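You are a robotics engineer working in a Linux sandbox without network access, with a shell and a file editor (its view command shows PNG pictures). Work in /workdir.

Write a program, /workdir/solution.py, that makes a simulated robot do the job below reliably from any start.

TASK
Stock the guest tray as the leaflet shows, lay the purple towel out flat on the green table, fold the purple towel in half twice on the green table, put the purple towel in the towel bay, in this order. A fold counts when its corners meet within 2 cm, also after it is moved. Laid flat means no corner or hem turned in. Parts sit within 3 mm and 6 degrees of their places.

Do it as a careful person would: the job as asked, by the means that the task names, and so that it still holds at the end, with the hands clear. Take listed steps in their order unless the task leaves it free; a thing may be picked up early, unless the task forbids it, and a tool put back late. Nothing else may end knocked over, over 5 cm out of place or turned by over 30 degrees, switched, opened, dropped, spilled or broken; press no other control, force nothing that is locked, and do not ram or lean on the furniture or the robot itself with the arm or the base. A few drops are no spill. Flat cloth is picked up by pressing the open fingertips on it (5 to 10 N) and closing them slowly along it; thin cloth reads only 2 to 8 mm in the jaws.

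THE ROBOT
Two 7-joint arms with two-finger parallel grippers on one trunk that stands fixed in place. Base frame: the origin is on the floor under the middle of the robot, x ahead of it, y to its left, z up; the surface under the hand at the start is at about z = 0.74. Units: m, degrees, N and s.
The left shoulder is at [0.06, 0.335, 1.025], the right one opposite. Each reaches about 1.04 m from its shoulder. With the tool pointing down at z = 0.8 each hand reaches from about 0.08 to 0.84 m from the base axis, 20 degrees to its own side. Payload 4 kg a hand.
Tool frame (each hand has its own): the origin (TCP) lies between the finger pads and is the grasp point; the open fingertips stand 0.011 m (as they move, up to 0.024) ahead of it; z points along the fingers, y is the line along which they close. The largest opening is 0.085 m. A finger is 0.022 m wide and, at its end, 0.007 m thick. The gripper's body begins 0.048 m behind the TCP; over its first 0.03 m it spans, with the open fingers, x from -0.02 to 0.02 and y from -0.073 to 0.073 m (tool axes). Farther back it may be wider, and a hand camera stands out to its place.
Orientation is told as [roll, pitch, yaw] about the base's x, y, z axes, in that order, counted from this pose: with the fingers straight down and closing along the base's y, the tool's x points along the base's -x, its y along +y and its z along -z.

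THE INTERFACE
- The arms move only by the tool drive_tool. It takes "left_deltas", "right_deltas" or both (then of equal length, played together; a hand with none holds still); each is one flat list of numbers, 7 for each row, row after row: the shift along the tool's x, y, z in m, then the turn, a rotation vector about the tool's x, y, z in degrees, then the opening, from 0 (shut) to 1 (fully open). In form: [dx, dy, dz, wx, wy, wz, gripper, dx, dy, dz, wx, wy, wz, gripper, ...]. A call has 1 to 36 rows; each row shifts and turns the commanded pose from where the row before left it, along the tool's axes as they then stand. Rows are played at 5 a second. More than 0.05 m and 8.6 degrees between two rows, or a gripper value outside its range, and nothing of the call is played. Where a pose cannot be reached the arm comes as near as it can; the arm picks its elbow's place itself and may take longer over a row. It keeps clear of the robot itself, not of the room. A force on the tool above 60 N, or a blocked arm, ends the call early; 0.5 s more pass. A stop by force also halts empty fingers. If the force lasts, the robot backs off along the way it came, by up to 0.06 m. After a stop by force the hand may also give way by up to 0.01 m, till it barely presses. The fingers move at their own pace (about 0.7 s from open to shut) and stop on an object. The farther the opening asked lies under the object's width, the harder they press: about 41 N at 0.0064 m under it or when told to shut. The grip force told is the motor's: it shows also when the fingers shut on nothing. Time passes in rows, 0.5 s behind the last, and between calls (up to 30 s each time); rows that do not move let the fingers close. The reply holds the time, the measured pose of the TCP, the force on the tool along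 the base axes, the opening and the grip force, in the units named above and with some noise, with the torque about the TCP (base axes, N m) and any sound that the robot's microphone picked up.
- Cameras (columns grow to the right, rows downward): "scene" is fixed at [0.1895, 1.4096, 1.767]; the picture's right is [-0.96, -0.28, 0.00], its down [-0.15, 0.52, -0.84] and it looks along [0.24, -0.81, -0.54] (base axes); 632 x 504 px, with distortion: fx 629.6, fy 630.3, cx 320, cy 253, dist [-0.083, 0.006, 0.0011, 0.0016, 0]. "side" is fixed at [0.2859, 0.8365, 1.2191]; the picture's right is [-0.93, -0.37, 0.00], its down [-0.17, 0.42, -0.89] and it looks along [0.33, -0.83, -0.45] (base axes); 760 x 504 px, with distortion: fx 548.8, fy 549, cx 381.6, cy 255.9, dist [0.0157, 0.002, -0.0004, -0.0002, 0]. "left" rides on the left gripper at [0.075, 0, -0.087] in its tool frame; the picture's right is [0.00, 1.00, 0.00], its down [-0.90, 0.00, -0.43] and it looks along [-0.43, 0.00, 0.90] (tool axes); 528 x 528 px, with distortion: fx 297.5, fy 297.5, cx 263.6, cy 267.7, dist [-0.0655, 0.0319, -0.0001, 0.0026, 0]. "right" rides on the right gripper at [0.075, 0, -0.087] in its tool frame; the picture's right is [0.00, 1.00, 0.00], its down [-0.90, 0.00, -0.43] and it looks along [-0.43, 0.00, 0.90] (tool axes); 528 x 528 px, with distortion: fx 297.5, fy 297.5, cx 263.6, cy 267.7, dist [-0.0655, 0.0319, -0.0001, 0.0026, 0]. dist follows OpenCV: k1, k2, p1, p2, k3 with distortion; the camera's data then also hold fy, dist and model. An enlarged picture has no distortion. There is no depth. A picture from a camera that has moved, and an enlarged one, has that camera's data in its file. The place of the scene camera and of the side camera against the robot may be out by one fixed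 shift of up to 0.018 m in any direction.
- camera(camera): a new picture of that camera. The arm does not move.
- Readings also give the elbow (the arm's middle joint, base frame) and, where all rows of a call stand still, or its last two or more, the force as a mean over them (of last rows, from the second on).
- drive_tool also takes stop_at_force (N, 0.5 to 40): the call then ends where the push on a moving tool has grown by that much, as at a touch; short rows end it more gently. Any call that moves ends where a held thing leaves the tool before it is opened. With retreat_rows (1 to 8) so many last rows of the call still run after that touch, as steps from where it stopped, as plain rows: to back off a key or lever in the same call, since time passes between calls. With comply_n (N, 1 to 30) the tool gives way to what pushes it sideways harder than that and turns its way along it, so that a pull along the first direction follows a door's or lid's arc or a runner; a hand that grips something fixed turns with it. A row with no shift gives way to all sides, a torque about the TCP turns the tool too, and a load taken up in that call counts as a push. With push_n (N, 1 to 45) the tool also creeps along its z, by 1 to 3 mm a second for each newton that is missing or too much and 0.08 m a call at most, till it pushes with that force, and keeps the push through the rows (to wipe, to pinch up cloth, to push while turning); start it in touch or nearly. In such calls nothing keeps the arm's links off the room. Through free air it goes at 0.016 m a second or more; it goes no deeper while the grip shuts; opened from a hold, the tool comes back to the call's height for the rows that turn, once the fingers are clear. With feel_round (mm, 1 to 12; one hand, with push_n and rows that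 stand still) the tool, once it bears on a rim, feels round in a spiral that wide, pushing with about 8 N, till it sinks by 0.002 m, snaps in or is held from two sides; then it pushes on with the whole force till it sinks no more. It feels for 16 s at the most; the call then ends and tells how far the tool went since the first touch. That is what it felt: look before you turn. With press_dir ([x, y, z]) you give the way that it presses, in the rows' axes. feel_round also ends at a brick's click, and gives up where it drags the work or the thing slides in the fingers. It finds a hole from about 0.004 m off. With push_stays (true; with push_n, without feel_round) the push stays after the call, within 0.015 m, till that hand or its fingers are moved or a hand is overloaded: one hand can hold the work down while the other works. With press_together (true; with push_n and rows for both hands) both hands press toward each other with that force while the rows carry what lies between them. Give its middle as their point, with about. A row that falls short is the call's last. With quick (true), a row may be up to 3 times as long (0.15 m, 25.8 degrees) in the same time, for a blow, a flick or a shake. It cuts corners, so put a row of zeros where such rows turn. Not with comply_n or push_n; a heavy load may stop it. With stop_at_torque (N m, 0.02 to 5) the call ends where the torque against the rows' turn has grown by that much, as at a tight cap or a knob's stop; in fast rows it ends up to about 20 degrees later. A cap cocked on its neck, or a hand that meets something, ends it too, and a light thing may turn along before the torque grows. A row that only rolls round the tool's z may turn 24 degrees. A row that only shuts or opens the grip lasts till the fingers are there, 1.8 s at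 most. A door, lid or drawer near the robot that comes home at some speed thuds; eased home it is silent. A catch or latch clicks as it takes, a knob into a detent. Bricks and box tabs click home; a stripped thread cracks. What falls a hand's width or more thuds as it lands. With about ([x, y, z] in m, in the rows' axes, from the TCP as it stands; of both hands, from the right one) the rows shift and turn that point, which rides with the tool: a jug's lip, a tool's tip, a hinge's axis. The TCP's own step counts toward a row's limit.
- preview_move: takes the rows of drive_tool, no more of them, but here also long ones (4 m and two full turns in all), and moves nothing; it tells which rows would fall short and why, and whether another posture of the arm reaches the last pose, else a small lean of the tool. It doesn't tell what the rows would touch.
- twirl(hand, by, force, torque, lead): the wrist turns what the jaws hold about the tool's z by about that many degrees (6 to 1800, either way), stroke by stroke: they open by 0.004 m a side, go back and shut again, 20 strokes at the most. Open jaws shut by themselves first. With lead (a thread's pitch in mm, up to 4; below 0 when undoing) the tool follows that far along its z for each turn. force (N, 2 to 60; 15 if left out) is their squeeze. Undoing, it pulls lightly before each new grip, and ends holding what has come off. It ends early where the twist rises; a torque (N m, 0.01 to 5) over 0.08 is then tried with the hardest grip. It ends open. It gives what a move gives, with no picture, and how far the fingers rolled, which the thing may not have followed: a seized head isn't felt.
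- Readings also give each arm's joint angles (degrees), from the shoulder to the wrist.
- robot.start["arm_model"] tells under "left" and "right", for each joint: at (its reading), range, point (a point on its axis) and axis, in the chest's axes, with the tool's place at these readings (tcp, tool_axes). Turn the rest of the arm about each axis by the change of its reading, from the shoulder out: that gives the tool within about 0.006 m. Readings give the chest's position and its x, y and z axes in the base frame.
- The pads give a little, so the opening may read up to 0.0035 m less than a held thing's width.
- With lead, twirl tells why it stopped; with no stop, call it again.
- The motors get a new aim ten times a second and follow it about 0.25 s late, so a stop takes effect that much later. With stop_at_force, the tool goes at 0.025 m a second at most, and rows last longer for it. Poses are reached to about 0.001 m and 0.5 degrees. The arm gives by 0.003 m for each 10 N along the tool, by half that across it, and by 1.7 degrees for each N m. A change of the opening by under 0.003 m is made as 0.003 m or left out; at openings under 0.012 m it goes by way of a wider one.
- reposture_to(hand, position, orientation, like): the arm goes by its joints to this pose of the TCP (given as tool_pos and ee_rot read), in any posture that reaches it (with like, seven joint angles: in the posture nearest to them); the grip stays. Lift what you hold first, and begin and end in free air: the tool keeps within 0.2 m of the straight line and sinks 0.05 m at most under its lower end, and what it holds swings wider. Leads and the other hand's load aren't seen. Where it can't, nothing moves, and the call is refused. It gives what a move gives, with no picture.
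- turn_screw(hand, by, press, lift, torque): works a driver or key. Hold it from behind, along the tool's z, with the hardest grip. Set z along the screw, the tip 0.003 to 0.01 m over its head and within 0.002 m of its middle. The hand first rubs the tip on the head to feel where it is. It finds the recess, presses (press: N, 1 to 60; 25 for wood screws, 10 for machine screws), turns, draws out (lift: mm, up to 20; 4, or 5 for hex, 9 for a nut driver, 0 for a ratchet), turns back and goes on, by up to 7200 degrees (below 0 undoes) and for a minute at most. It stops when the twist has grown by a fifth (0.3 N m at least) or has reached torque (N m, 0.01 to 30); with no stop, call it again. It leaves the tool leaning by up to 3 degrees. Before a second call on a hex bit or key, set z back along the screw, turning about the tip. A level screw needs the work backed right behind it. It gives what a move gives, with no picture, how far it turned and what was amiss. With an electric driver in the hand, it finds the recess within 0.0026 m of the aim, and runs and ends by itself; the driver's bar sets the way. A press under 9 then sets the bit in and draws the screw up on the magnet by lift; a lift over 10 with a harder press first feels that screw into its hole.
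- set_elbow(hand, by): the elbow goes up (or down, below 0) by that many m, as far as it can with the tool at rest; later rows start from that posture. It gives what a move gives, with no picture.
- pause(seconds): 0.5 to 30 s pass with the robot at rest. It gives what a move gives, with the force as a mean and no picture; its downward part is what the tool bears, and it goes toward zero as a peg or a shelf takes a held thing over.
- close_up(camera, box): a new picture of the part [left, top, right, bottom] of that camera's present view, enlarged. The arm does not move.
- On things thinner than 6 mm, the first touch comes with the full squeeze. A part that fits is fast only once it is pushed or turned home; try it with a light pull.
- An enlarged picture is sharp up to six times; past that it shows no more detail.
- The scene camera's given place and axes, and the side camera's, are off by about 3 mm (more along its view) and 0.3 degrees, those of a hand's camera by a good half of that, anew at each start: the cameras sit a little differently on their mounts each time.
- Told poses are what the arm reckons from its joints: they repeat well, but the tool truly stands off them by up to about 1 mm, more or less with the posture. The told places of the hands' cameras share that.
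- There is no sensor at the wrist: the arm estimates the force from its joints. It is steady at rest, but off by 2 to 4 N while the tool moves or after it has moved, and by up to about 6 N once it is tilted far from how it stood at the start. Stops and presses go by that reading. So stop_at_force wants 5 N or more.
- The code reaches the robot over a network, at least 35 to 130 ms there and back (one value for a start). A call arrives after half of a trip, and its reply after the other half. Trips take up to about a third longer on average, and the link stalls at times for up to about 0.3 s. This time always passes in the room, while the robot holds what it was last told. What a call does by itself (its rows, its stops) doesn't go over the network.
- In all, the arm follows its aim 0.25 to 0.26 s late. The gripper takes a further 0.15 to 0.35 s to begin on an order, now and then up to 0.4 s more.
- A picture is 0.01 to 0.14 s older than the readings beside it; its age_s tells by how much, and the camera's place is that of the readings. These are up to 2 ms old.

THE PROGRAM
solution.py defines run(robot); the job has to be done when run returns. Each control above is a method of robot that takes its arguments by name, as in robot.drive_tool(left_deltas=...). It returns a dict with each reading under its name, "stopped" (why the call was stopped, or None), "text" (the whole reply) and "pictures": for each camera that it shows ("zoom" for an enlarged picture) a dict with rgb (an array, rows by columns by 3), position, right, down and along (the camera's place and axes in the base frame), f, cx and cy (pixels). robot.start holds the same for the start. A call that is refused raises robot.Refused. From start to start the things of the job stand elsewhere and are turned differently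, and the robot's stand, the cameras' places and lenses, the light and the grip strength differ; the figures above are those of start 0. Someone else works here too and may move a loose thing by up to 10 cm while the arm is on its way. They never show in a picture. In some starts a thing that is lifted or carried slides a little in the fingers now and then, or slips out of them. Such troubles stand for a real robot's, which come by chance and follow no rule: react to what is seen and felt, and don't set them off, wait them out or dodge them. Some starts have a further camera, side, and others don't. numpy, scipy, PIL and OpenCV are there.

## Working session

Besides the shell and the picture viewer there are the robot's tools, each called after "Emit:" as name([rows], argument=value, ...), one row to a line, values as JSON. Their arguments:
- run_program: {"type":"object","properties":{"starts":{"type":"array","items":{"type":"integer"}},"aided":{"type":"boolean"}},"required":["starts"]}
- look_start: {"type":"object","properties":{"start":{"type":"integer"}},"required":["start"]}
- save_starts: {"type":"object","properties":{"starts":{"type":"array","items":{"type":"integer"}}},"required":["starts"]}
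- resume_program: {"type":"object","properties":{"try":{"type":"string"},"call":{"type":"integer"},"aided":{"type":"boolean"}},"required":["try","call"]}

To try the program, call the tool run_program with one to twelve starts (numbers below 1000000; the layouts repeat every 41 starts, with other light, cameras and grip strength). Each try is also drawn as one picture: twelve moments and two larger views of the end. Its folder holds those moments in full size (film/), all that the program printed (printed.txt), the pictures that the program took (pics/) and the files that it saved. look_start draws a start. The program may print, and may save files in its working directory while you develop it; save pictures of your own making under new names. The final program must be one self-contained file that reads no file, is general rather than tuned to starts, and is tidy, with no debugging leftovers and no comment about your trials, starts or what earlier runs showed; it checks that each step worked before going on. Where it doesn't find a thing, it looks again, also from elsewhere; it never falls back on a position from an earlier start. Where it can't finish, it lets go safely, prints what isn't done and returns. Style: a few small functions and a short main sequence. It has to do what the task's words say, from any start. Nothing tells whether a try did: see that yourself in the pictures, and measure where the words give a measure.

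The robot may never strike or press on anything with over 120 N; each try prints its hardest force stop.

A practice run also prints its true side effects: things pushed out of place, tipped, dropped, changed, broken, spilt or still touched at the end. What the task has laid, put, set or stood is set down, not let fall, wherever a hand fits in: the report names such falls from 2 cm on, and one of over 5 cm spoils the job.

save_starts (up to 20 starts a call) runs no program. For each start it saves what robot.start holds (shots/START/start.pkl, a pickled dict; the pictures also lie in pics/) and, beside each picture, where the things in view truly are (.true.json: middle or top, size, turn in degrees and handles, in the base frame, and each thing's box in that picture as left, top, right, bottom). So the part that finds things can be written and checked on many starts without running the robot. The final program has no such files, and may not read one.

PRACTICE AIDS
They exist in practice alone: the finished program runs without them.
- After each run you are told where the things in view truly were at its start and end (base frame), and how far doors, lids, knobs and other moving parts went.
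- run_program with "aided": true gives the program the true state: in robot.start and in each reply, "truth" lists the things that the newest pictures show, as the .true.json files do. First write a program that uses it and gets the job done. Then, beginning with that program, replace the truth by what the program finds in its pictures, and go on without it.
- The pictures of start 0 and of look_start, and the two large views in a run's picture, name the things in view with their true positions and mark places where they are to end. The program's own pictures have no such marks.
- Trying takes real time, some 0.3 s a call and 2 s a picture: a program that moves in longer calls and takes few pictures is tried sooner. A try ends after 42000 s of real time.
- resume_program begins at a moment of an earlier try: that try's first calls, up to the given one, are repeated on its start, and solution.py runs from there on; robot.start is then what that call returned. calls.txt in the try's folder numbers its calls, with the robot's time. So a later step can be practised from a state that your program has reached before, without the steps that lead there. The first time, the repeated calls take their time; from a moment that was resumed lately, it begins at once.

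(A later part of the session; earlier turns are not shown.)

View /workdir/view/a.png

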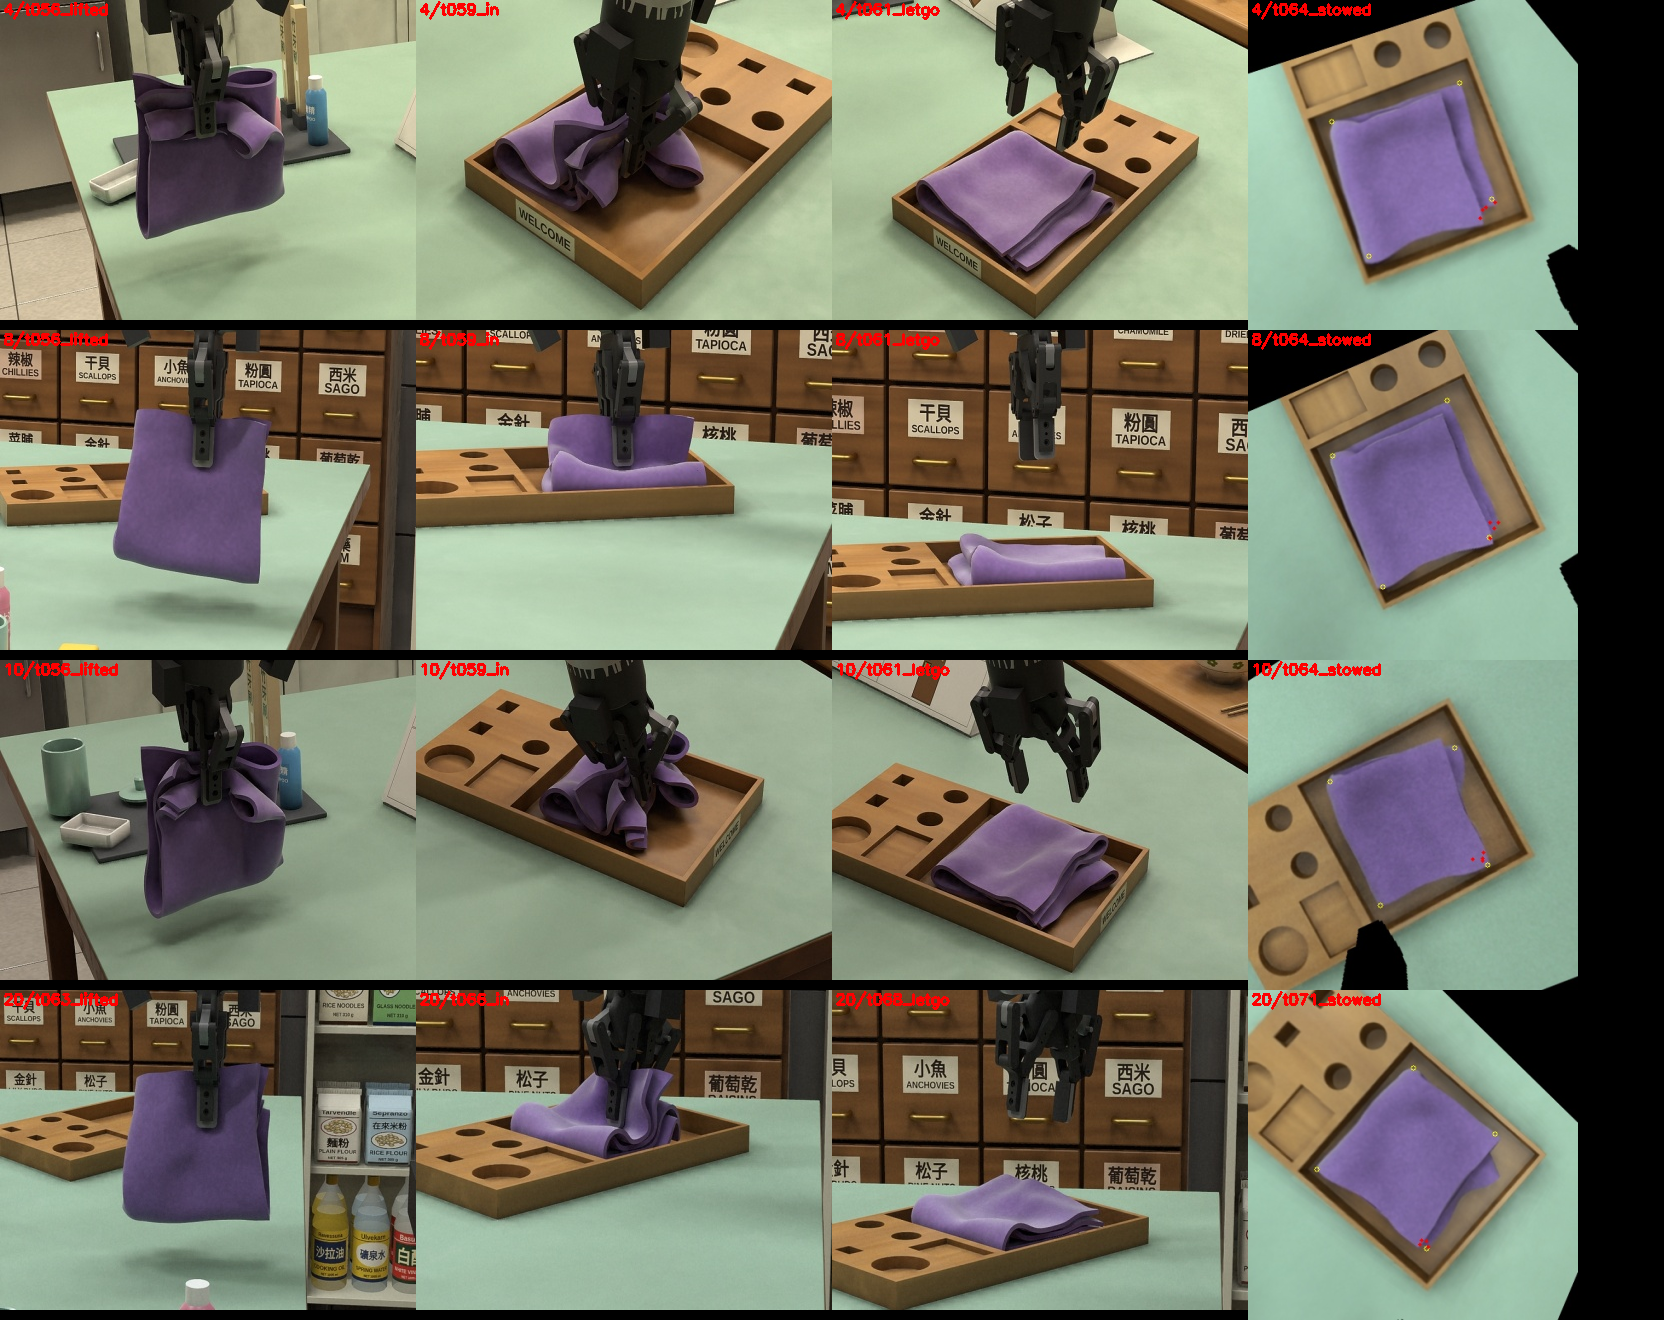

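```bash
cd /workdir && wc -l src/*.py && cat build.sh && cat src/y_dev.py src/y_exp.py src/y_var.py src/z_main.py
```

```text
   93 src/a_geometry.py
  150 src/b_motion.py
  100 src/c_shapes.py
  278 src/d_vision.py
  179 src/e_scene.py
  197 src/f_planning.py
  211 src/g_parts.py
  339 src/h_towel.py
   51 src/y_dev.py
    1 src/y_exp.py
    1 src/y_var.py
   57 src/z_main.py
 1657 total
#!/bin/bash
# dev build: all sources; "./build.sh final" strips the dev lines and files
cd /workdir
if [ "$1" = final ]; then cat $(ls src/*.py | grep -v '/y_') | grep -v '#dev$' > solution.py; else cat src/*.py > solution.py; fi
python3 -c "import solution" && wc -l solution.py
import time, pickle  #dev
DEV = {'n': 0, 't0': time.time(), 'scene': None, 'last': {}}  #dev
def show(T):  #dev
    return '%s yaw %.1f tilt %.1f' % (np.round(T[:3, 3] * 1000, 1), heading(T[:3, 0]), angle_between(T[:3, 2], Z))  #dev
def note(*a):  #dev
    s = DEV['scene']  #dev
    if s: print('[%d %.0f %.0f]' % (DEV['n'], s.arms.latest['clock'], time.time() - DEV['t0']), *a, file=open('log.txt', 'a'), flush=True)  #dev
def watch(scene):  #dev
    DEV['scene'] = scene; call = scene.arms.call  #dev
    def spy(control, **k):  #dev
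        DEV['n'] += 1; r = call(control, **k)  #dev
        if control == 'camera': DEV['shot'] = r['pictures'][k['camera']]  #dev
        for t in r.get('truth') or []:  #dev
            if 'centre' in t:  #dev
                old = DEV['last'].setdefault(t['name'], []); held = [h.load.name for h in scene.arms.hands if h.load]  #dev
                if old and min(distance(o, t['centre']) for o in old) > 0.01 and not held and DEV['n'] > 3 and 'towel' not in t['name']: note('TRUTH moved', t['name'], t['centre'], t.get('yaw'), t.get('tilt'))  #dev
                old.append(t['centre'])  #dev
        DEV['truth'] = r.get('truth') or DEV.get('truth')  #dev
        return r  #dev
    scene.arms.call = spy  #dev
def truly(scene, part, frame):  #dev
    m = place(frame, part.shape.middle); ts = [t for t in DEV.get('truth') or [] if 'centre' in t and 'size' in t and abs(t['size'][0] - part.shape.size[0]) < 0.0016 and abs(t['size'][2] - part.shape.size[2]) < 0.002]  #dev
    if not ts: return ''  #dev
    t = min(ts, key=lambda t: distance(m, t['centre'])); return 'TRUE err %s yaw %s tilt %s z %s' % (np.round((m - t['centre']) * 1000, 1), t['yaw'], t['tilt'], t['centre'][2])  #dev
def keep(view, name, items):  #dev
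    s = DEV['scene']  #dev
    pickle.dump(dict(truth=DEV.get('truth'), widths={h.name: h.reading('width') for h in s.arms.hands}, rgb=np.uint8(np.clip(view.rgb * 200, 0, 255)), position=view.position, matrix=view.matrix, free=np.packbits(view.free), items=[([k for k, v in globals().items() if v is a][0], b) for a, b in items], held={h.name: h.held for h in s.arms.hands}, tools={h.name: h.measured() for h in s.arms.hands}), open('v%03d_%s.pkl' % (DEV['n'], name.replace(' ', '')), 'wb'))  #dev
def rel(F, E, axes):  #dev
    return '%s r%s' % (np.round((F[:3, 3] - E[:3, 3]) @ axes * 1000, 1), np.round(rotvec(F[:3, :3] @ E[:3, :3].T) @ axes, 1))  #dev
def dump(scene):  #dev
    pickle.dump(dict(latest={k: v for k, v in scene.arms.latest.items() if k != 'pictures'}, things=[(t.name, t.frame, t.lost, getattr(t, 'seated', None)) for t in [scene.tray, scene.board, scene.leaflet, *scene.parts]], holders=[t.frame for t in scene.holders], maps=[np.packbits(m > 0) for m in (scene.table, scene.bare, scene.towel)], mounts={h.name: m for h, m in scene.mounts.items()}, balances={h.name: m for h, m in scene.balances.items()}), open('s%03d.pkl' % DEV['n'], 'wb'))  #dev
DEV.update(only='towel', film=('lifted', 'in', 'let go'), v=dict(flaps=(0.052, 0.047), skews=(0.015, 0.004), h=0.022, flap2=0.053, h2=0.034))  #dev
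def tnote(tag, what=None, views=None):  #dev
    s = DEV['scene']  #dev
    if not s: return  #dev
    if DEV['film'] and not views and (DEV['film'] is True or tag in DEV['film']):  #dev
        p = s.arms.robot.start['pictures']; cam = 'side' if 'side' in p else 'scene'; p = p[cam]  #dev
        low = min(s.arms.hands, key=lambda h: h.aim[2, 3]).aim[:3, 3]; c = np.array([p['right'], p['down'], p['along']]) @ (low - (0, 0, 0.04) - p['position'])  #dev
        u, v, h = p['f'] * c[0] / c[2] + p['cx'], p['f'] * c[1] / c[2] + p['cy'], p['f'] * 0.15 / c[2]; H, W = p['rgb'].shape[:2]  #dev
        with suppress(Trouble): cv2.imwrite('t%03d_%s.jpg' % (DEV['n'], tag.replace(' ', '')), cv2.resize(s.arms.call('close_up', camera=cam, box=[int(max(0, u - 1.3 * h)), int(max(0, v - h)), int(min(W, u + 1.3 * h)), int(min(H, v + h))])['pictures']['zoom']['rgb'][..., 2::-1], (416, 320), interpolation=cv2.INTER_AREA))  #dev
    t = [t for t in DEV.get('truth') or [] if t['name'] == 'purple towel' and 'own_corners' in t]  #dev
    note('TOWEL', tag, *([np.int32(np.round(what.corners[:, :2] * 1000)).tolist(), np.int32(what.lengths * 1000), round(what.area, 4)] if views else [what or '']))  #dev
    if t: note('   true', np.int32(np.round(np.array(t[0]['own_corners']) * 1000)).tolist(), t[0]['lies_open'], t[0]['top_z'])  #dev
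    if views: pickle.dump(dict(true=t and t[0]['own_corners'], towel=GRID[s.towel].mean(0), views=[(np.uint8(np.clip(v.rgb * 200, 0, 255)), v.position, v.matrix, np.packbits(v.free)) for v in views]), open('w%03d.pkl' % DEV['n'], 'wb'))  #dev
    if views:  #dev
        c = what.middle; g = c + np.arange(0.2, -0.2, -0.001)[:, None, None] * X + np.arange(0.2, -0.2, -0.001)[:, None] * Y + 0.01 * Z  #dev
        im = np.uint8(np.clip(overhead(views, [v.rgb * v.free[..., None] for v in views], g[..., None, :].repeat(1, 2)[:, :, 0]) if 0 else sum(sample(v.rgb * v.free[..., None], v.project(g)) for v in views) / np.maximum(sum(v.sees(g) * 1.0 for v in views), 1)[..., None], 0, 1) * 255).copy()  #dev
        px = lambda q: (int(200 - (q[1] - c[1]) * 1000), int(200 - (q[0] - c[0]) * 1000))  #dev
        for q in what.corners: cv2.circle(im, px(q), 3, (255, 255, 0), 1)  #dev
        for q in (t[0]['own_corners'] if t else []): cv2.circle(im, px(q), 2, (255, 0, 0), -1)  #dev
        cv2.imwrite('t%03d_%s.jpg' % (DEV['n'], tag), im[..., ::-1])  #dev
def mm(a): return np.int32(np.round(np.array(a) * 1000)).tolist()
VARIANTS = {}  #dev

# ---------------------------------------------------------------- the job

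def recover(scene):
    """Put down what is held, lift both hands clear and look at everything afresh."""
    for hand in scene.arms.hands:
        hand.resume()
    for hand in scene.arms.hands:
        if hand.load and hand.reading('grip_force') > 5 and hand.reading('width') > hand.opening + 0.001:
            hand.shift(0.03 * Z).play()
            spot = next(relay_spots(scene, hand.load))
            set_down(scene, hand, pose(spot, turn(Z, heading((hand.aim @ hand.held)[:3, 0]))))
        else:
            if hand.load:
                hand.load.frame, hand.load.lost, hand.load = None, True, None
            hand.grip(hand.reading('width') + PUT_ROOM)
            hand.go(within_reach(hand, backed(hand.aim, 0.05 if hand.aim[2, 3] < 1 else 0)), stride=0.02)
        hand.play()
    views = []
    for spots in LOOKOUTS:
        for hand, spot in zip(scene.arms.hands, spots):
            travel(scene, hand, scene.lookout(hand, spot), JAWS)
        scene.arms.play()
        views += [scene.look(hand) for hand in scene.arms.hands]
    scene.survey(views)


def persist(scene, step, *arguments):
    """Do a step; after trouble, recover and try it again."""
    for attempt in range(4):
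        try:
            if attempt:
                recover(scene)
            return step(scene, *arguments)
        except Trouble as trouble:
            print(f'Trouble: {trouble}')
            note('Trouble:', trouble); dump(scene)  #dev
    raise Trouble('too many attempts')


def run(robot):
    if 'RELEASE' in globals(): return release_experiment(robot, *RELEASE)  #dev
    scene = Scene(Arms(robot))
    watch(scene); DEV['v'] = {**DEV['v'], **VARIANTS.get(tuple(robot.start['left_tool_pos']), {})}; note(DEV['v'])  #dev
    try:
        scene.settle_in()
        dump(scene)  #dev
        if 'exp' in DEV['v']: return experiment(scene, DEV['v']['exp'])  #dev
        for part in scene.parts:
            if DEV['only'] == 'towel': break  #dev
            persist(scene, stock, part)
        fold_toward(scene, lay_flat(scene))
        fold_across(scene, look_at_towel(scene, 2))
        stow(scene, look_at_towel(scene, 4))
    except Trouble as trouble:
        print(f'Not done: {trouble}')
    note('end')  #dev
```

```bash
cd /workdir && cat src/h_towel.py
```

```text
# ---------------------------------------------------------------- the towel

SIDE, LAYER = 0.317, 0.006
BITE = 0.05  # how far the jaws are open when they come down on an edge
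OUTSIDE = 0.004  # how far outside an edge the outer finger comes down
PACKET = Shape([prism(175, 100, 0, 0, 120)], [], None, 180)  # the folded towel, hanging from the jaws


@dataclass
class Outline:
    """The towel from above. Its corners run far left, near left, near right, far right."""
    corners: np.ndarray
    area: float
    rim: np.ndarray

    @property
    def middle(self):
        return self.corners.mean(0)

    @property
    def lengths(self):
        return np.linalg.norm(self.corners - np.roll(self.corners, -1, axis=0), axis=1)

    def ends(self, side):
        return self.corners[side % 4], self.corners[(side + 1) % 4]

    def outward(self, side):
        first, last = self.ends(side)
        return np.cross(unit(last - first), Z)

    def edge(self, point, outward):
        """How far out the towel reaches on a finger's breadth, along the line through a point."""
        near = self.rim[abs((self.rim - point) @ np.cross(Z, outward)) < 0.011]
        return point + outward * ((near - point) @ outward).max()

    def measures(self, depth, width, tolerance):
        """Whether it is a full rectangle of this size."""
        diagonals = np.linalg.norm(self.corners[:2] - self.corners[2:], axis=1)
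        return (abs(self.lengths - (depth, width, depth, width)).max() < tolerance and np.ptp(diagonals) < 2 * tolerance
                and abs(self.area - depth * width) < tolerance * (depth + width))


LEFT, NEAR, RIGHT, FAR = range(4)


@dataclass
class Pinch:
    """One hand's hold on an edge of the towel: the outer finger comes down beside it, the inner one on it."""
    hand: Hand
    edge: np.ndarray
    outward: np.ndarray
    sense: int  # on which side the hand's camera is
    width: float
    layers: int = 1

    def tool(self, tips, outward=None, tilt=0):
        """The pose with the shut fingertips at this point."""
        outward = self.outward if outward is None else outward
        return backed(tool_pose(tips, heading(outward) + 90 * self.sense, np.cross(Z, outward) * tilt), tip_ahead(0))

    @property
    def flap(self):
        """How much of the towel comes into the jaws."""
        return self.width - OUTSIDE

    def closing(self, width):
        """The pose at this opening with the inner finger on its spot and the outer one low over the table."""
        tilt = np.radians(5 * self.layers)
        tilt = min(tilt, 0.003 * self.layers / max(width, 0.001))
        inner = self.edge - self.outward * self.flap + Z * (0.0035 * self.layers)
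        middle = inner + (self.outward * np.cos(tilt) - Z * np.sin(tilt)) * width / 2
        return backed(self.tool(middle, tilt=np.degrees(tilt)), tip_ahead(width) - tip_ahead(0))

    @property
    def start(self):
        return self.closing(self.width)


def sharpened(corner, neighbours, rim):
    """Where the two edges meet that run from a rounded corner toward its neighbours."""
    normals, offsets = [], []
    for neighbour in neighbours:
        along = unit(neighbour - corner)
        ahead, aside = (rim - corner) @ along, (rim - corner) @ (-along[1], along[0])
        near = rim[(0.008 < ahead) & (ahead < 0.045) & (abs(aside) < 0.007)]
        if len(near) < 10:
            return corner
        normals.append(np.linalg.svd(near - near.mean(0))[2][1])
        offsets.append(normals[-1] @ near.mean(0))
    meeting = np.linalg.lstsq(normals, offsets, rcond=None)[0]
    return meeting if distance(meeting, corner) < 0.008 else corner


def trace(scene, views, height):
    """The outline, in these views, of the towel with its edges at this height."""
    steps = np.arange(-0.3, 0.3, 0.001)
    points = GRID[scene.towel].mean(0) + steps[:, None, None] * X + steps[:, None] * Y + height * Z
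    patch = largest(overhead(views, [view.coloured(TOWEL_COLOUR) for view in views], points) > 0.6)
    if patch.sum() < 5000:
        raise Trouble('the towel is not to be seen')
    patch = ndimage.binary_fill_holes(patch)
    rim = points[ndimage.binary_dilation(patch) & ~patch][:, :2]
    hull = cv2.approxPolyDP(cv2.convexHull(np.float32(rim)), 0.001, True)[:, 0]
    rough = np.array(max(itertools.combinations(hull, 4), key=lambda four: cv2.contourArea(np.array(four))), float)
    rough = np.roll(rough, -rough.sum(1).argmax(), axis=0)
    corners = [sharpened(rough[i], rough[[i - 1, i - 3]], rim) for i in range(4)]
    return Outline(np.insert(corners, 2, TABLE, axis=1), patch.sum() * 1e-6, np.insert(rim, 2, TABLE, axis=1))


def look_at_towel(scene, layers):
    """Look down on the towel with both cameras."""
    for _ in range(2):
        if not scene.towel.any():
            raise Trouble('the towel is not to be seen')
        middle = GRID[scene.towel].mean(0)
        for hand in scene.arms.hands:
            over = tool_pose(flat(middle) + (0, 0.145 * hand.side, 1.06), 90 * hand.side)
            travel(scene, hand, within_reach(hand, over), JAWS)
        scene.arms.play()
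        views = [scene.look(hand) for hand in scene.arms.hands]
        scene.map_table(views)
        if scene.towel.any() and distance(GRID[scene.towel].mean(0), middle) < 0.06:
            break
    outline = trace(scene, views, LAYER * layers)
    tnote('look', outline, views)  #dev
    return outline


def together(goals, stride=0.02):
    """Queue straight moves that the hands begin and end together."""
    rows = max(len(hand.path(hand.aim, hand.yaw, goal, stride)[0]) for hand, goal in goals.items())
    for hand, goal in goals.items():
        hand.go(goal, rows=rows)


def take(scene, pinches):
    """Press the open fingertips down, and draw the outer finger in while the inner one holds still."""
    for pinch in pinches:
        travel(scene, pinch.hand, backed(pinch.start, 0.06), pinch.width)
    scene.arms.play()
    for pinch in pinches:
        pinch.hand.arrive()
    together({pinch.hand: moved(pinch.start, 0.002 * Z) for pinch in pinches})
    scene.arms.play()
    for pinch in pinches:
        widths = pinch.width * np.clip(np.arange(13, -4, -1) / 11, 0, 1)
        offset = pinch.hand.aim @ inverse(pinch.start)
        for leading, width in zip(widths[1:], widths):
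            pinch.hand.step(offset @ pinch.closing((leading + width) / 2), width)
    scene.arms.play(push_n=7)
    tnote('pinched', [(p.hand.name, p.hand.reading('width'), p.hand.reading('force'), np.round(p.hand.aim[:3, 3], 4), round((p.edge - place(p.hand.aim, 0.024 * Z)) @ p.outward, 4), p.hand.reading('joint angles')) for p in pinches])  #dev
    if any(pinch.hand.reading('width') < min(0.0026 * pinch.layers, 0.008) for pinch in pinches):
        raise Trouble('the fingers missed the towel')


def let_go(scene, hands, *strokes):
    """Open the jaws in strokes, each a shift of the hands and an opening, and rise."""
    for hand in hands:
        for shift, width in strokes:
            start, opening = hand.aim, max(hand.opening, hand.reading('width'))
            for part in (1 / 4, 2 / 4, 3 / 4, 1, 1):
                hand.step(moved(start, shift * part), opening + (width - opening) * part)
        hand.shift(0.03 * Z, stride=0.01).shift(0.05 * Z, stride=0.025)
    scene.arms.play()
    tnote('let go')  #dev


def unroll(scene, hands, onward):
    """Let go of an edge that has been turned over: it is curled up in the jaws, and has to unroll onward."""
    let_go(scene, hands, (-0.018 * onward, 0.043), (0.045 * onward + 0.004 * Z, 0.06))


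def hem_pinches(scene, outline, side, insets, width):
    """Both hands' holds on the near or far hem, so far from its left and right end."""
    ends = sorted(outline.ends(side), key=lambda corner: -corner[1])
    along, outward = unit(ends[0] - ends[1]), outline.outward(side)
    return [Pinch(hand, outline.edge(end - along * inset * hand.side, outward), outward, hand.side * int(np.sign(outward[0])), width)
            for hand, end, inset in zip(scene.arms.hands, ends, insets)]


def flat_spot(scene):
    """The pose of the square of table where the spread towel has most room and both hands reach it."""
    free = scene.table > 0
    for thing in (scene.tray, scene.board, scene.leaflet):
        free = free & ~np.asarray(thing.covers(GRID))
    room = np.minimum(ndimage.distance_transform_edt(free) * CELL, 0.035)
    room += 0.1 * np.minimum(ndimage.distance_transform_edt(~scene.tray.covers(GRID)) * CELL, 0.1)
    middles, best = GRID[::2, ::2].reshape(-1, 3), (-np.inf, None)
    square = np.array([turn(Z, yaw) @ (0.5, at, 0) for yaw in range(0, 360, 90) for at in np.arange(-0.5, 0.5, 0.1)]) * SIDE
    for yaw in range(-20, 21, 5):
        cells = (middles[:, None] + square @ turn(Z, yaw).T - GRID[0, 0])[..., 1::-1] / CELL
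        worth = sample(np.float32(room), cells).min(1) - 1e-4 * abs(yaw) - 0.02 * middles[:, 0]
        for hand in scene.arms.hands:
            far, near = (np.linalg.norm(flat(middles + turn(Z, yaw) @ (ahead, 0.13 * hand.side, 0) - hand.shoulder), axis=1)
                         for ahead in (0.14, -0.12))
            worth -= np.maximum(far - 0.7, 0) + np.maximum(0.29 - near, 0)
        best = max(best, (worth.max(), pose(middles[worth.argmax()], turn(Z, yaw))), key=lambda entry: entry[0])
    note('flat spot', round(best[0], 4), show(best[1]))  #dev
    return best[1]


def draw_out(scene, outline, lift):
    """Take the near hem with both hands and draw the towel out over the table, if need be after lifting it clear."""
    spot, insets = flat_spot(scene), (0.02, 0.02) if lift else (0.06, 0.016)
    pinches = hem_pinches(scene, outline, NEAR, insets, BITE if lift else 0.047)
    take(scene, pinches)
    span = min(distance(pinches[0].edge, pinches[1].edge) + 0.01, SIDE - sum(insets) - 0.004)
    hanging = SIDE - BITE

    def carry(back, height, stride):
        tips = [(SIDE / 2 - back, (insets[1] - insets[0] + span * hand.side) / 2, height) for hand in scene.arms.hands]
        together({pinch.hand: within_reach(pinch.hand, pinch.tool(place(spot, tip), -spot[:3, 0], 90 * max(height - 0.03, 0)))
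                  for pinch, tip in zip(pinches, tips)}, stride)

    together({pinch.hand: moved(pinch.hand.aim, 0.02 * Z) for pinch in pinches}, 0.01)
    if lift:
        carry(SIDE / 2 - place(inverse(spot), outline.middle)[0], hanging + 0.03, 0.025)
        carry(-0.015, hanging + 0.03, 0.025)
        carry(-0.015, hanging + 0.01, 0.025)
        carry(hanging - 0.025, 0.03, 0.02)
    carry(hanging, 0.03, 0.012)
    carry(hanging, 0.015, 0.012)
    scene.arms.play()
    tnote('laid')  #dev
    let_go(scene, scene.arms.hands, (0 * Z, 0.05))


def lay_flat(scene):
    """Draw the towel out till it lies flat, and tell its outline."""
    for attempt in range(4):
        outline = look_at_towel(scene, 1)
        if outline.measures(SIDE, SIDE, 0.018):
            return outline
        draw_out(scene, outline, lift=attempt > 0)
    raise Trouble('the towel does not lie flat')


def turn_over(scene, pinches, targets, height):
    """Carry the pinched edge in an arc, till the fingertips stand over the targets at this height."""
    starts = [place(pinch.hand.aim, tip_ahead(0) * Z) for pinch in pinches]
    for angle in np.linspace(0, np.pi, 17)[1:]:
        part, rise = (1 - np.cos(angle)) / 2, Z * (0.105 * np.sin(angle) + height)
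        together({pinch.hand: pinch.tool(start + ((target - start) * part + rise) * angle / np.pi)
                  for pinch, start, target in zip(pinches, starts, targets)}, 0.04)
    scene.arms.play()
    tnote('turned')  #dev


def fold_toward(scene, outline):
    """The first fold: both hands lay the far hem on the near one.

    The upper layer goes a little to the right, since it gains on the lower one in the second fold.
    """
    pinches = hem_pinches(scene, outline, FAR, (0.016, 0.016), BITE)
    take(scene, pinches)
    onward = outline.outward(NEAR)
    right = np.cross(Z, onward)
    targets = [corner - onward * flap + right * (0.016 * hand.side + skew)
               for hand, corner, flap, skew in zip(scene.arms.hands, outline.ends(NEAR), DEV['v']['flaps'], DEV['v']['skews'])]
    turn_over(scene, pinches, targets, DEV['v']['h'])
    unroll(scene, scene.arms.hands, onward)


def ease(obstacles, pinch, tools):
    """How well a hand gets to these poses: clear of everything, and well within its reach."""
    if not all(pinch.hand.reaches(tool) for tool in tools):
        return -np.inf
    points = hand_points(round(1000 * pinch.width))
    gap = min(min(obstacles.gaps(place(tool, points))[1:], default=1) for tool in tools)
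    _, spans, _, _, windings = zip(*map(pinch.hand.posture, tools))
    return min(gap, 0.02) - 0.1 * max(max(spans) - 0.66, 0) - 1e-4 * max(np.abs(windings).max() - 120, 0)


def step_aside(scene, hand):
    park(scene, next(other for other in scene.arms.hands if other is not hand))


def fold_across(scene, outline):
    """The second fold: one hand lays the left end on the right one, so that the near corners meet."""
    left, right = outline.ends(NEAR)
    outward = unit(left - right)
    edge = outline.edge(np.mean(outline.ends(LEFT), axis=0), outward)
    target = edge - outward * ((2 * edge - left - right) @ outward - DEV['v']['flap2'])
    options = [Pinch(hand, edge, outward, sense, BITE, 2) for hand in scene.arms.hands for sense in (1, -1)]
    obstacles = Obstacles(scene)
    pinch = max(options, key=lambda option: ease(obstacles, option, [option.start, option.tool(target + 0.03 * Z)]))
    step_aside(scene, pinch.hand)
    take(scene, [pinch])
    turn_over(scene, [pinch], [target], DEV['v']['h2'])
    unroll(scene, [pinch.hand], -outward)


def laying(pinch, tips, outward, hanging, lean):
    """The poses in which the hanging part of the folded towel is laid down, till the fingertips are over a point."""
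    way = [(-hanging, hanging + 0.05), (-hanging, hanging + 0.02), (-0.03, 0.045), (0, 0.02)]
    return [backed(tool_pose(tips + outward * ahead + Z * height, heading(outward) + 90 * pinch.sense, lean), tip_ahead(0))
            for ahead, height in way]


def stow(scene, outline):
    """Take the folded towel by its open end, which keeps the layers together, and lay it into the bay spine first."""
    hand, obstacles = scene.arms.right, Obstacles(scene)
    bay = place(scene.tray.frame, np.array([*BAY, 5]) / 1000)
    outward = unit(np.mean(outline.ends(RIGHT), axis=0) - np.mean(outline.ends(LEFT), axis=0))
    edge = outline.edge(outline.middle + 0.01 * outline.outward(NEAR), outward)
    inward = np.cross(Z, unit(flat(hand.shoulder - bay)))
    options = []
    for sense, quarter, lean in itertools.product((1, -1), range(4), (0, 8, 16, 24)):
        pinch = Pinch(hand, edge, outward, sense, 0.078, 4)
        hanging = (edge - outline.edge(edge, -outward)) @ outward - pinch.flap
        tips = (edge - outward * pinch.flap - outline.middle) @ turn(Z, heading(outward))
        laid = scene.tray.frame[:3, :3] @ turn(Z, 90 * quarter)
        way = laying(pinch, bay + laid @ tips, laid[:, 0], hanging, 10 * laid[:, 1] + lean * inward)
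        turning = abs(hand.unwound(way[0]) - hand.unwound(pinch.start))
        options.append((ease(obstacles, pinch, [pinch.start, *way]) - 2e-5 * turning - 2e-4 * lean, pinch, laid[:, 0], way))
    note('stow options', [round(o[0], 4) for o in options])  #dev
    _, pinch, onward, way = max(options, key=lambda option: option[0])
    step_aside(scene, hand)
    take(scene, [pinch])
    for tool in laying(pinch, edge - outward * pinch.flap, outward, hanging, 10 * np.cross(Z, outward))[::-1]:
        hand.go(tool, stride=0.018)
    hand.play()
    tnote('lifted')  #dev
    hand.load, hand.held = Thing('towel', PACKET), np.eye(4)
    towel, scene.towel = scene.towel, np.zeros_like(scene.towel)
    travel(scene, hand, way[0]).play()
    tnote('over')  #dev
    for tool in way[1:]:
        hand.go(tool, stride=0.015)
    hand.play()
    tnote('in')  #dev
    hand.load = None
    let_go(scene, [hand], (0.025 * onward + 0.005 * Z, 0.06))
    travel(scene, hand, within_reach(hand, moved(way[-1], 0.23 * Z)), JAWS).play()
    view = scene.look(hand)
    scene.map_table([view])
    tnote('stowed', trace(scene, [view], 0.025), [view])  #dev
    note('bay', show(scene.tray.frame @ pose(np.array([*BAY, 5]) / 1000)), 'outward', np.round(onward, 2))  #dev
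```

```bash
cd /workdir && cat src/g_parts.py
```

```text
# ---------------------------------------------------------------- stocking the tray

NUDGES = np.array([(0, 0, 0), (0, 0, 0), (1, 0, 0), (-1, 0, 0), (0, 1, 0), (0, -1, 0)]) * 0.0009


def tilt_of(frame):
    return angle_between(frame[:3, 2], Z)


def tidied(part, frame):
    """A fitted pose made exact where the part plainly stands or lies level."""
    middle = place(frame, part.shape.middle)
    rotation = frame[:3, :3]
    if not part.shape.symmetry:
        rotation = turn(swing(Z, rotation[:, 2])) if tilt_of(frame) < 60 else turn(Z, heading(rotation[:, 2])) @ turn(Y, tilt_of(frame))
    if tilt_of(frame) < 3:
        rotation = turn(swing(rotation[:, 2], Z)) @ rotation
    return pose(middle, rotation) @ pose(-part.shape.middle)


def close_look(scene, hand, part):
    """Fit the part from near by. One that stands on the table or board is fitted as just that."""
    views, shape = [scene.look(hand)], part.shape.bare()
    score, frame = match(shape, [part.frame], views, 0.012, LOOSE, scene.others(part))
    note('close', part.name, round(score, 2), show(frame))  #dev
    if tilt_of(frame) < 20:
        floor = TABLE + (BOARD.size[2] if scene.board.covers(frame[:3, 3]) else 0)
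        level = resting(shape, turn(swing(frame[:3, 2], Z)) @ frame[:3, :3], place(frame, shape.middle), floor)
        level_score, level = match(shape, [level], views, 0.008, (5, 5, 0.1, 0.1, 0.1, 10))
        note('  level', round(level_score, 2), show(level), truly(scene, part, level))  #dev
        score, frame = (level_score, level) if level_score > score - 0.06 else (score, frame)
    keep(views[0], part.name + '_close', [(part.shape, frame)])  #dev
    if score < 0.5:
        raise Trouble(f'the {part.name} is no longer where it was')
    part.frame = tidied(part, frame)


def pick(scene, part, plan, replan):
    """Hover over the part, look again, take hold of it and queue the lift."""
    hand = plan.hand
    for _ in range(3):
        hover = backed(part.frame @ plan.grip)
        travel(scene, hand, hover, min(plan.width + PICK_ROOM, JAWS)).arrive()
        close_look(scene, hand, part)
        if not np.isfinite(Planner(scene, part).cost(hand, part.frame @ plan.grip, plan.width, PICK_ROOM)):
            plan = replan()
        if plan is None or plan.hand is not hand:
            raise Trouble(f'the {part.name} lies otherwise than it seemed')
        error = inverse(hover) @ backed(part.frame @ plan.grip)
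        if np.linalg.norm(error[:3, 3]) < 0.03 and np.linalg.norm(rotvec(error[:3, :3])) < 25:
            break
    grasp = part.frame @ plan.grip
    hand.go(backed(grasp, BACK_OFF - 0.015), min(plan.width + PICK_ROOM, JAWS), 0.015).play()
    if hand.go(grasp, stride=0.005).play(stop_at_force=10):
        raise Trouble(f'the fingers met something over the {part.name}')
    hand.go(grasp).grip(plan.width - (0.0045 if part.shape is BOX else 0.0028))
    note('grip', part.name, plan.width, hand.reading('width'), hand.reading('grip_force'), rel(hand.measured(), grasp, grasp[:3, :3]), hand.reading('joint angles'))  #dev
    if abs(hand.reading('width') - plan.width) > 0.004 or hand.reading('grip_force') < 5:
        raise Trouble(f'the fingers missed the {part.name}')
    error = inverse(hand.aim) @ grasp  # the jaws make up for the rest of the arm's error
    hand.load, hand.held = part, pose(error[:3, 3] * (1, 0, 1), turn(Y, rotvec(error[:3, :3])[1])) @ inverse(plan.grip)
    part.seated = False
    hand.shift(0.024 * (part.frame[:3, 2] if tilt_of(part.frame) < 20 else Z), stride=0.012)
    return plan


def look_in_hand(hand, view):
    """Find how the held part sits in the jaws: at the height where it was, unless it has clearly slid."""
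    tool, shape = hand.aim, hand.load.shape.bare()
    axes, expected = tool[:3, :3], tool @ hand.held
    score, frame = match(shape, [expected], [view], 0.002, (2, 0.6, 0.05, 0.4, 0.4, 0.3), axes=axes)
    slid = [moved(tool @ pose(rotation=turn(Y, angle)) @ hand.held, -Z * drop)
            for angle in range(-15, 16, 5) for drop in (0, 0.004, 0.008, 0.012)]
    slid_score, slid_frame = match(shape, slid, [view], 0.006, (4, 0.6, 3, 0.5, 4, 0.5), axes=axes)
    note('in hand', hand.load.name, round(score, 2), rel(frame, expected, axes), '| slid', round(slid_score, 2), rel(slid_frame, expected, axes))  #dev
    note('   exp', truly(None, hand.load, expected), 'fit', truly(None, hand.load, frame)[9:27], 'slid', truly(None, hand.load, slid_frame)[9:27])  #dev
    if slid_score > score + 0.08 + 0.008 * angle_between(slid_frame[:3, 2], frame[:3, 2]):
        note('SLID')  #dev
        score, frame = slid_score, slid_frame
    if score > 0.35:
        hand.held = inverse(tool) @ frame
    hand.load.frame = tool @ hand.held


def lower(hand, goal, force=7):
    """Go down until the held part bears on something; tells how far above the goal it ended."""
    hand.go(moved(goal, -0.008 * Z), stride=0.002).play(stop_at_force=force)
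    return hand.aim[2, 3] - goal[2, 3]


def release(hand):
    """Open the jaws a little and queue the way back."""
    hand.load.frame = hand.aim @ hand.held
    hand.load = None
    hand.grip(hand.reading('width') + PUT_ROOM)
    hand.go(backed(hand.aim), stride=0.022)


def set_down(scene, hand, goal):
    """Carry the held part to a pose on the table and leave it there."""
    part = hand.load
    travel(scene, hand, moved(goal @ inverse(hand.held), 0.022 * Z)).play()
    view = scene.look(hand)
    keep(view, part.name + '_relay', [(part.shape, hand.aim @ hand.held)])  #dev
    look_in_hand(hand, view)
    tool = goal @ inverse(hand.held)
    hand.go(moved(tool, 0.008 * Z), stride=0.007).play()
    above = lower(hand, tool)
    note('set down', round(above * 1000, 1), hand.reading('force'))  #dev
    if above > 0.01:
        raise Trouble(f'something is in the way of the {part.name}')
    release(hand)
    part.frame = goal


def sight_seat(scene, hand):
    """Fit the held part and the tray in one picture, so that they share the camera's errors."""
    view, part = scene.look(hand), hand.load
    look_in_hand(hand, view)
    rest = view.without(other for other in scene.parts if other.seated or other is part)
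    score, frame = match(TRAY, [scene.tray.frame], [rest], 0.01, (5, 5, 0.5, 0.1, 0.1, 2))
    keep(view, part.name + '_seat', [(part.shape, part.frame), (TRAY, frame)])  #dev
    if score < LIKELY:
        raise Trouble('the tray is no longer where it was')
    hole = np.array([*part.seat[:2], TRAY_TOP]) / 1000
    seen = view.on_level(view.project(place(frame, hole)), TABLE + hole[2])
    old = scene.seat(part)  #dev
    scene.tray.frame = pose(seen, turn(Z, heading(frame[:3, 0]))) @ pose(-hole)
    note('tray', round(score, 2), show(frame), 'seat moved', rel(scene.seat(part), old, hand.aim[:3, :3]), 'part off', rel(part.frame, scene.seat(part), hand.aim[:3, :3])[:18])  #dev


def seat(scene, hand, spin):
    """Lower the held part into its seat in small steps; where it catches on the rim, look and try again."""
    part = hand.load

    def over(height, nudge=(0, 0, 0)):
        foot = moved(scene.seat(part) @ spin, Z * (part.depth + height) + flat(hand.aim[:3, :3] @ nudge))
        return foot @ inverse(hand.held)

    travel(scene, hand, over(0.018)).arrive()
    sight_seat(scene, hand)
    for nudge in NUDGES:
        hand.go(over(0.008), stride=0.006).play()
        sight_seat(scene, hand)
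        for height in (0.005, 0.003):
            hand.go(over(height, nudge)).play()
            note('   step', rel(hand.aim @ hand.held, over(height, nudge) @ hand.held, hand.aim[:3, :3]))  #dev
        home = over(-part.depth, nudge)
        above = lower(hand.go(over(0.0015, nudge)), home)
        note('lowered', part.name, round(above * 1000, 1), rel(hand.aim @ hand.held, home @ hand.held, hand.aim[:3, :3]), hand.reading('force'), hand.reading('joint angles'))  #dev
        if 0.0015 < above < 0.7 * part.depth:
            above = lower(hand, home, 11)
            note('  again', round(above * 1000, 1))  #dev
        if above < 0.45 * part.depth:
            if part.shape in (BOX, BLUE_BOTTLE, PINK_BOTTLE, CUP): keep(scene.look(hand), part.name + '_home', [(part.shape, hand.aim @ hand.held), (TRAY, scene.tray.frame)])  #dev
            return release(hand)
        keep(scene.look(hand), part.name + '_rim', [(part.shape, hand.aim @ hand.held), (TRAY, scene.tray.frame)])  #dev
        if above > 0.7 * part.depth:
            hand.held = inverse(hand.aim) @ moved(hand.aim @ hand.held, Z * (part.depth - above))
        hand.shift(Z * max(0.004, part.depth - above), stride=0.004)
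    raise Trouble(f'the {part.name} would not go into its seat')


def check_seated(scene, view, part):
    """Note whether the view shows the part in its seat, and not perched on the rim."""
    home = pose(scene.seat(part)[:3, 3], part.frame[:3, :3])
    shape, slack = part.shape.bare(above=part.depth), (2, 2, 0.3, 1, 1, 3)
    score, frame = match(shape, [home], [view], 0.004, slack)
    perched = match(shape, [moved(home, Z * part.depth)], [view], 0.008, slack)[0]
    note('check', part.name, round(score, 2), 'perched', round(perched, 2), rel(frame, home, np.eye(3)), truly(scene, part, frame))  #dev
    keep(view, part.name + '_check', [(part.shape, frame)])  #dev
    part.seated = score > max(LIKELY, perched - 0.05) and distance(place(frame, shape.middle), place(home, shape.middle)) < 0.005
    part.frame = home if part.seated else part.frame


def park(scene, hand):
    travel(scene, hand, scene.lookout(hand, LOOKOUTS[-1][hand.side < 0]), JAWS).arrive()


def stock(scene, part):
    """Bring one part to its seat: by way of the relay spot, unless the right hand can take it as it stands."""
    left, right = scene.arms.hands
    scene.update(part, [scene.look(left)])
    for _ in range(4):
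        if part.lost:
            raise Trouble(f'the {part.name} is not to be seen')
        part.frame = tidied(part, part.frame)
        planner = Planner(scene, part)
        plan = planner.to_seat(part.frame) if tilt_of(part.frame) < 1 and part.frame[1, 3] < 0.12 else None
        if plan:
            break
        plan = planner.to_relay() or planner.to_turn_over()
        if plan is None:
            raise Trouble(f'neither hand can get at the {part.name}')
        note('relay', part.name, plan.hand.name, round(plan.cost, 2), show(plan.goal), 'grip', show(plan.grip))  #dev
        if plan.hand is left and min(plan.goal[1, 3], part.frame[1, 3]) - right.aim[1, 3] < 0.33:
            park(scene, right)
        plan = pick(scene, part, plan, lambda: Planner(scene, part).to_relay())
        set_down(scene, plan.hand, plan.goal)
        if plan.hand is left:
            park(scene, left)
    else:
        raise Trouble(f'the {part.name} could not be stood up')
    note('seat', part.name, round(plan.cost, 2), 'grip', show(plan.grip))  #dev
    plan = pick(scene, part, plan, lambda: Planner(scene, part).to_seat(part.frame))
    seat(scene, right, pose(rotation=scene.seat(part)[:3, :3].T @ plan.goal[:3, :3]))
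    right.play()
    check_seated(scene, scene.look(right), part)
    if not part.seated:
        raise Trouble(f'the {part.name} does not sit in its place')
```

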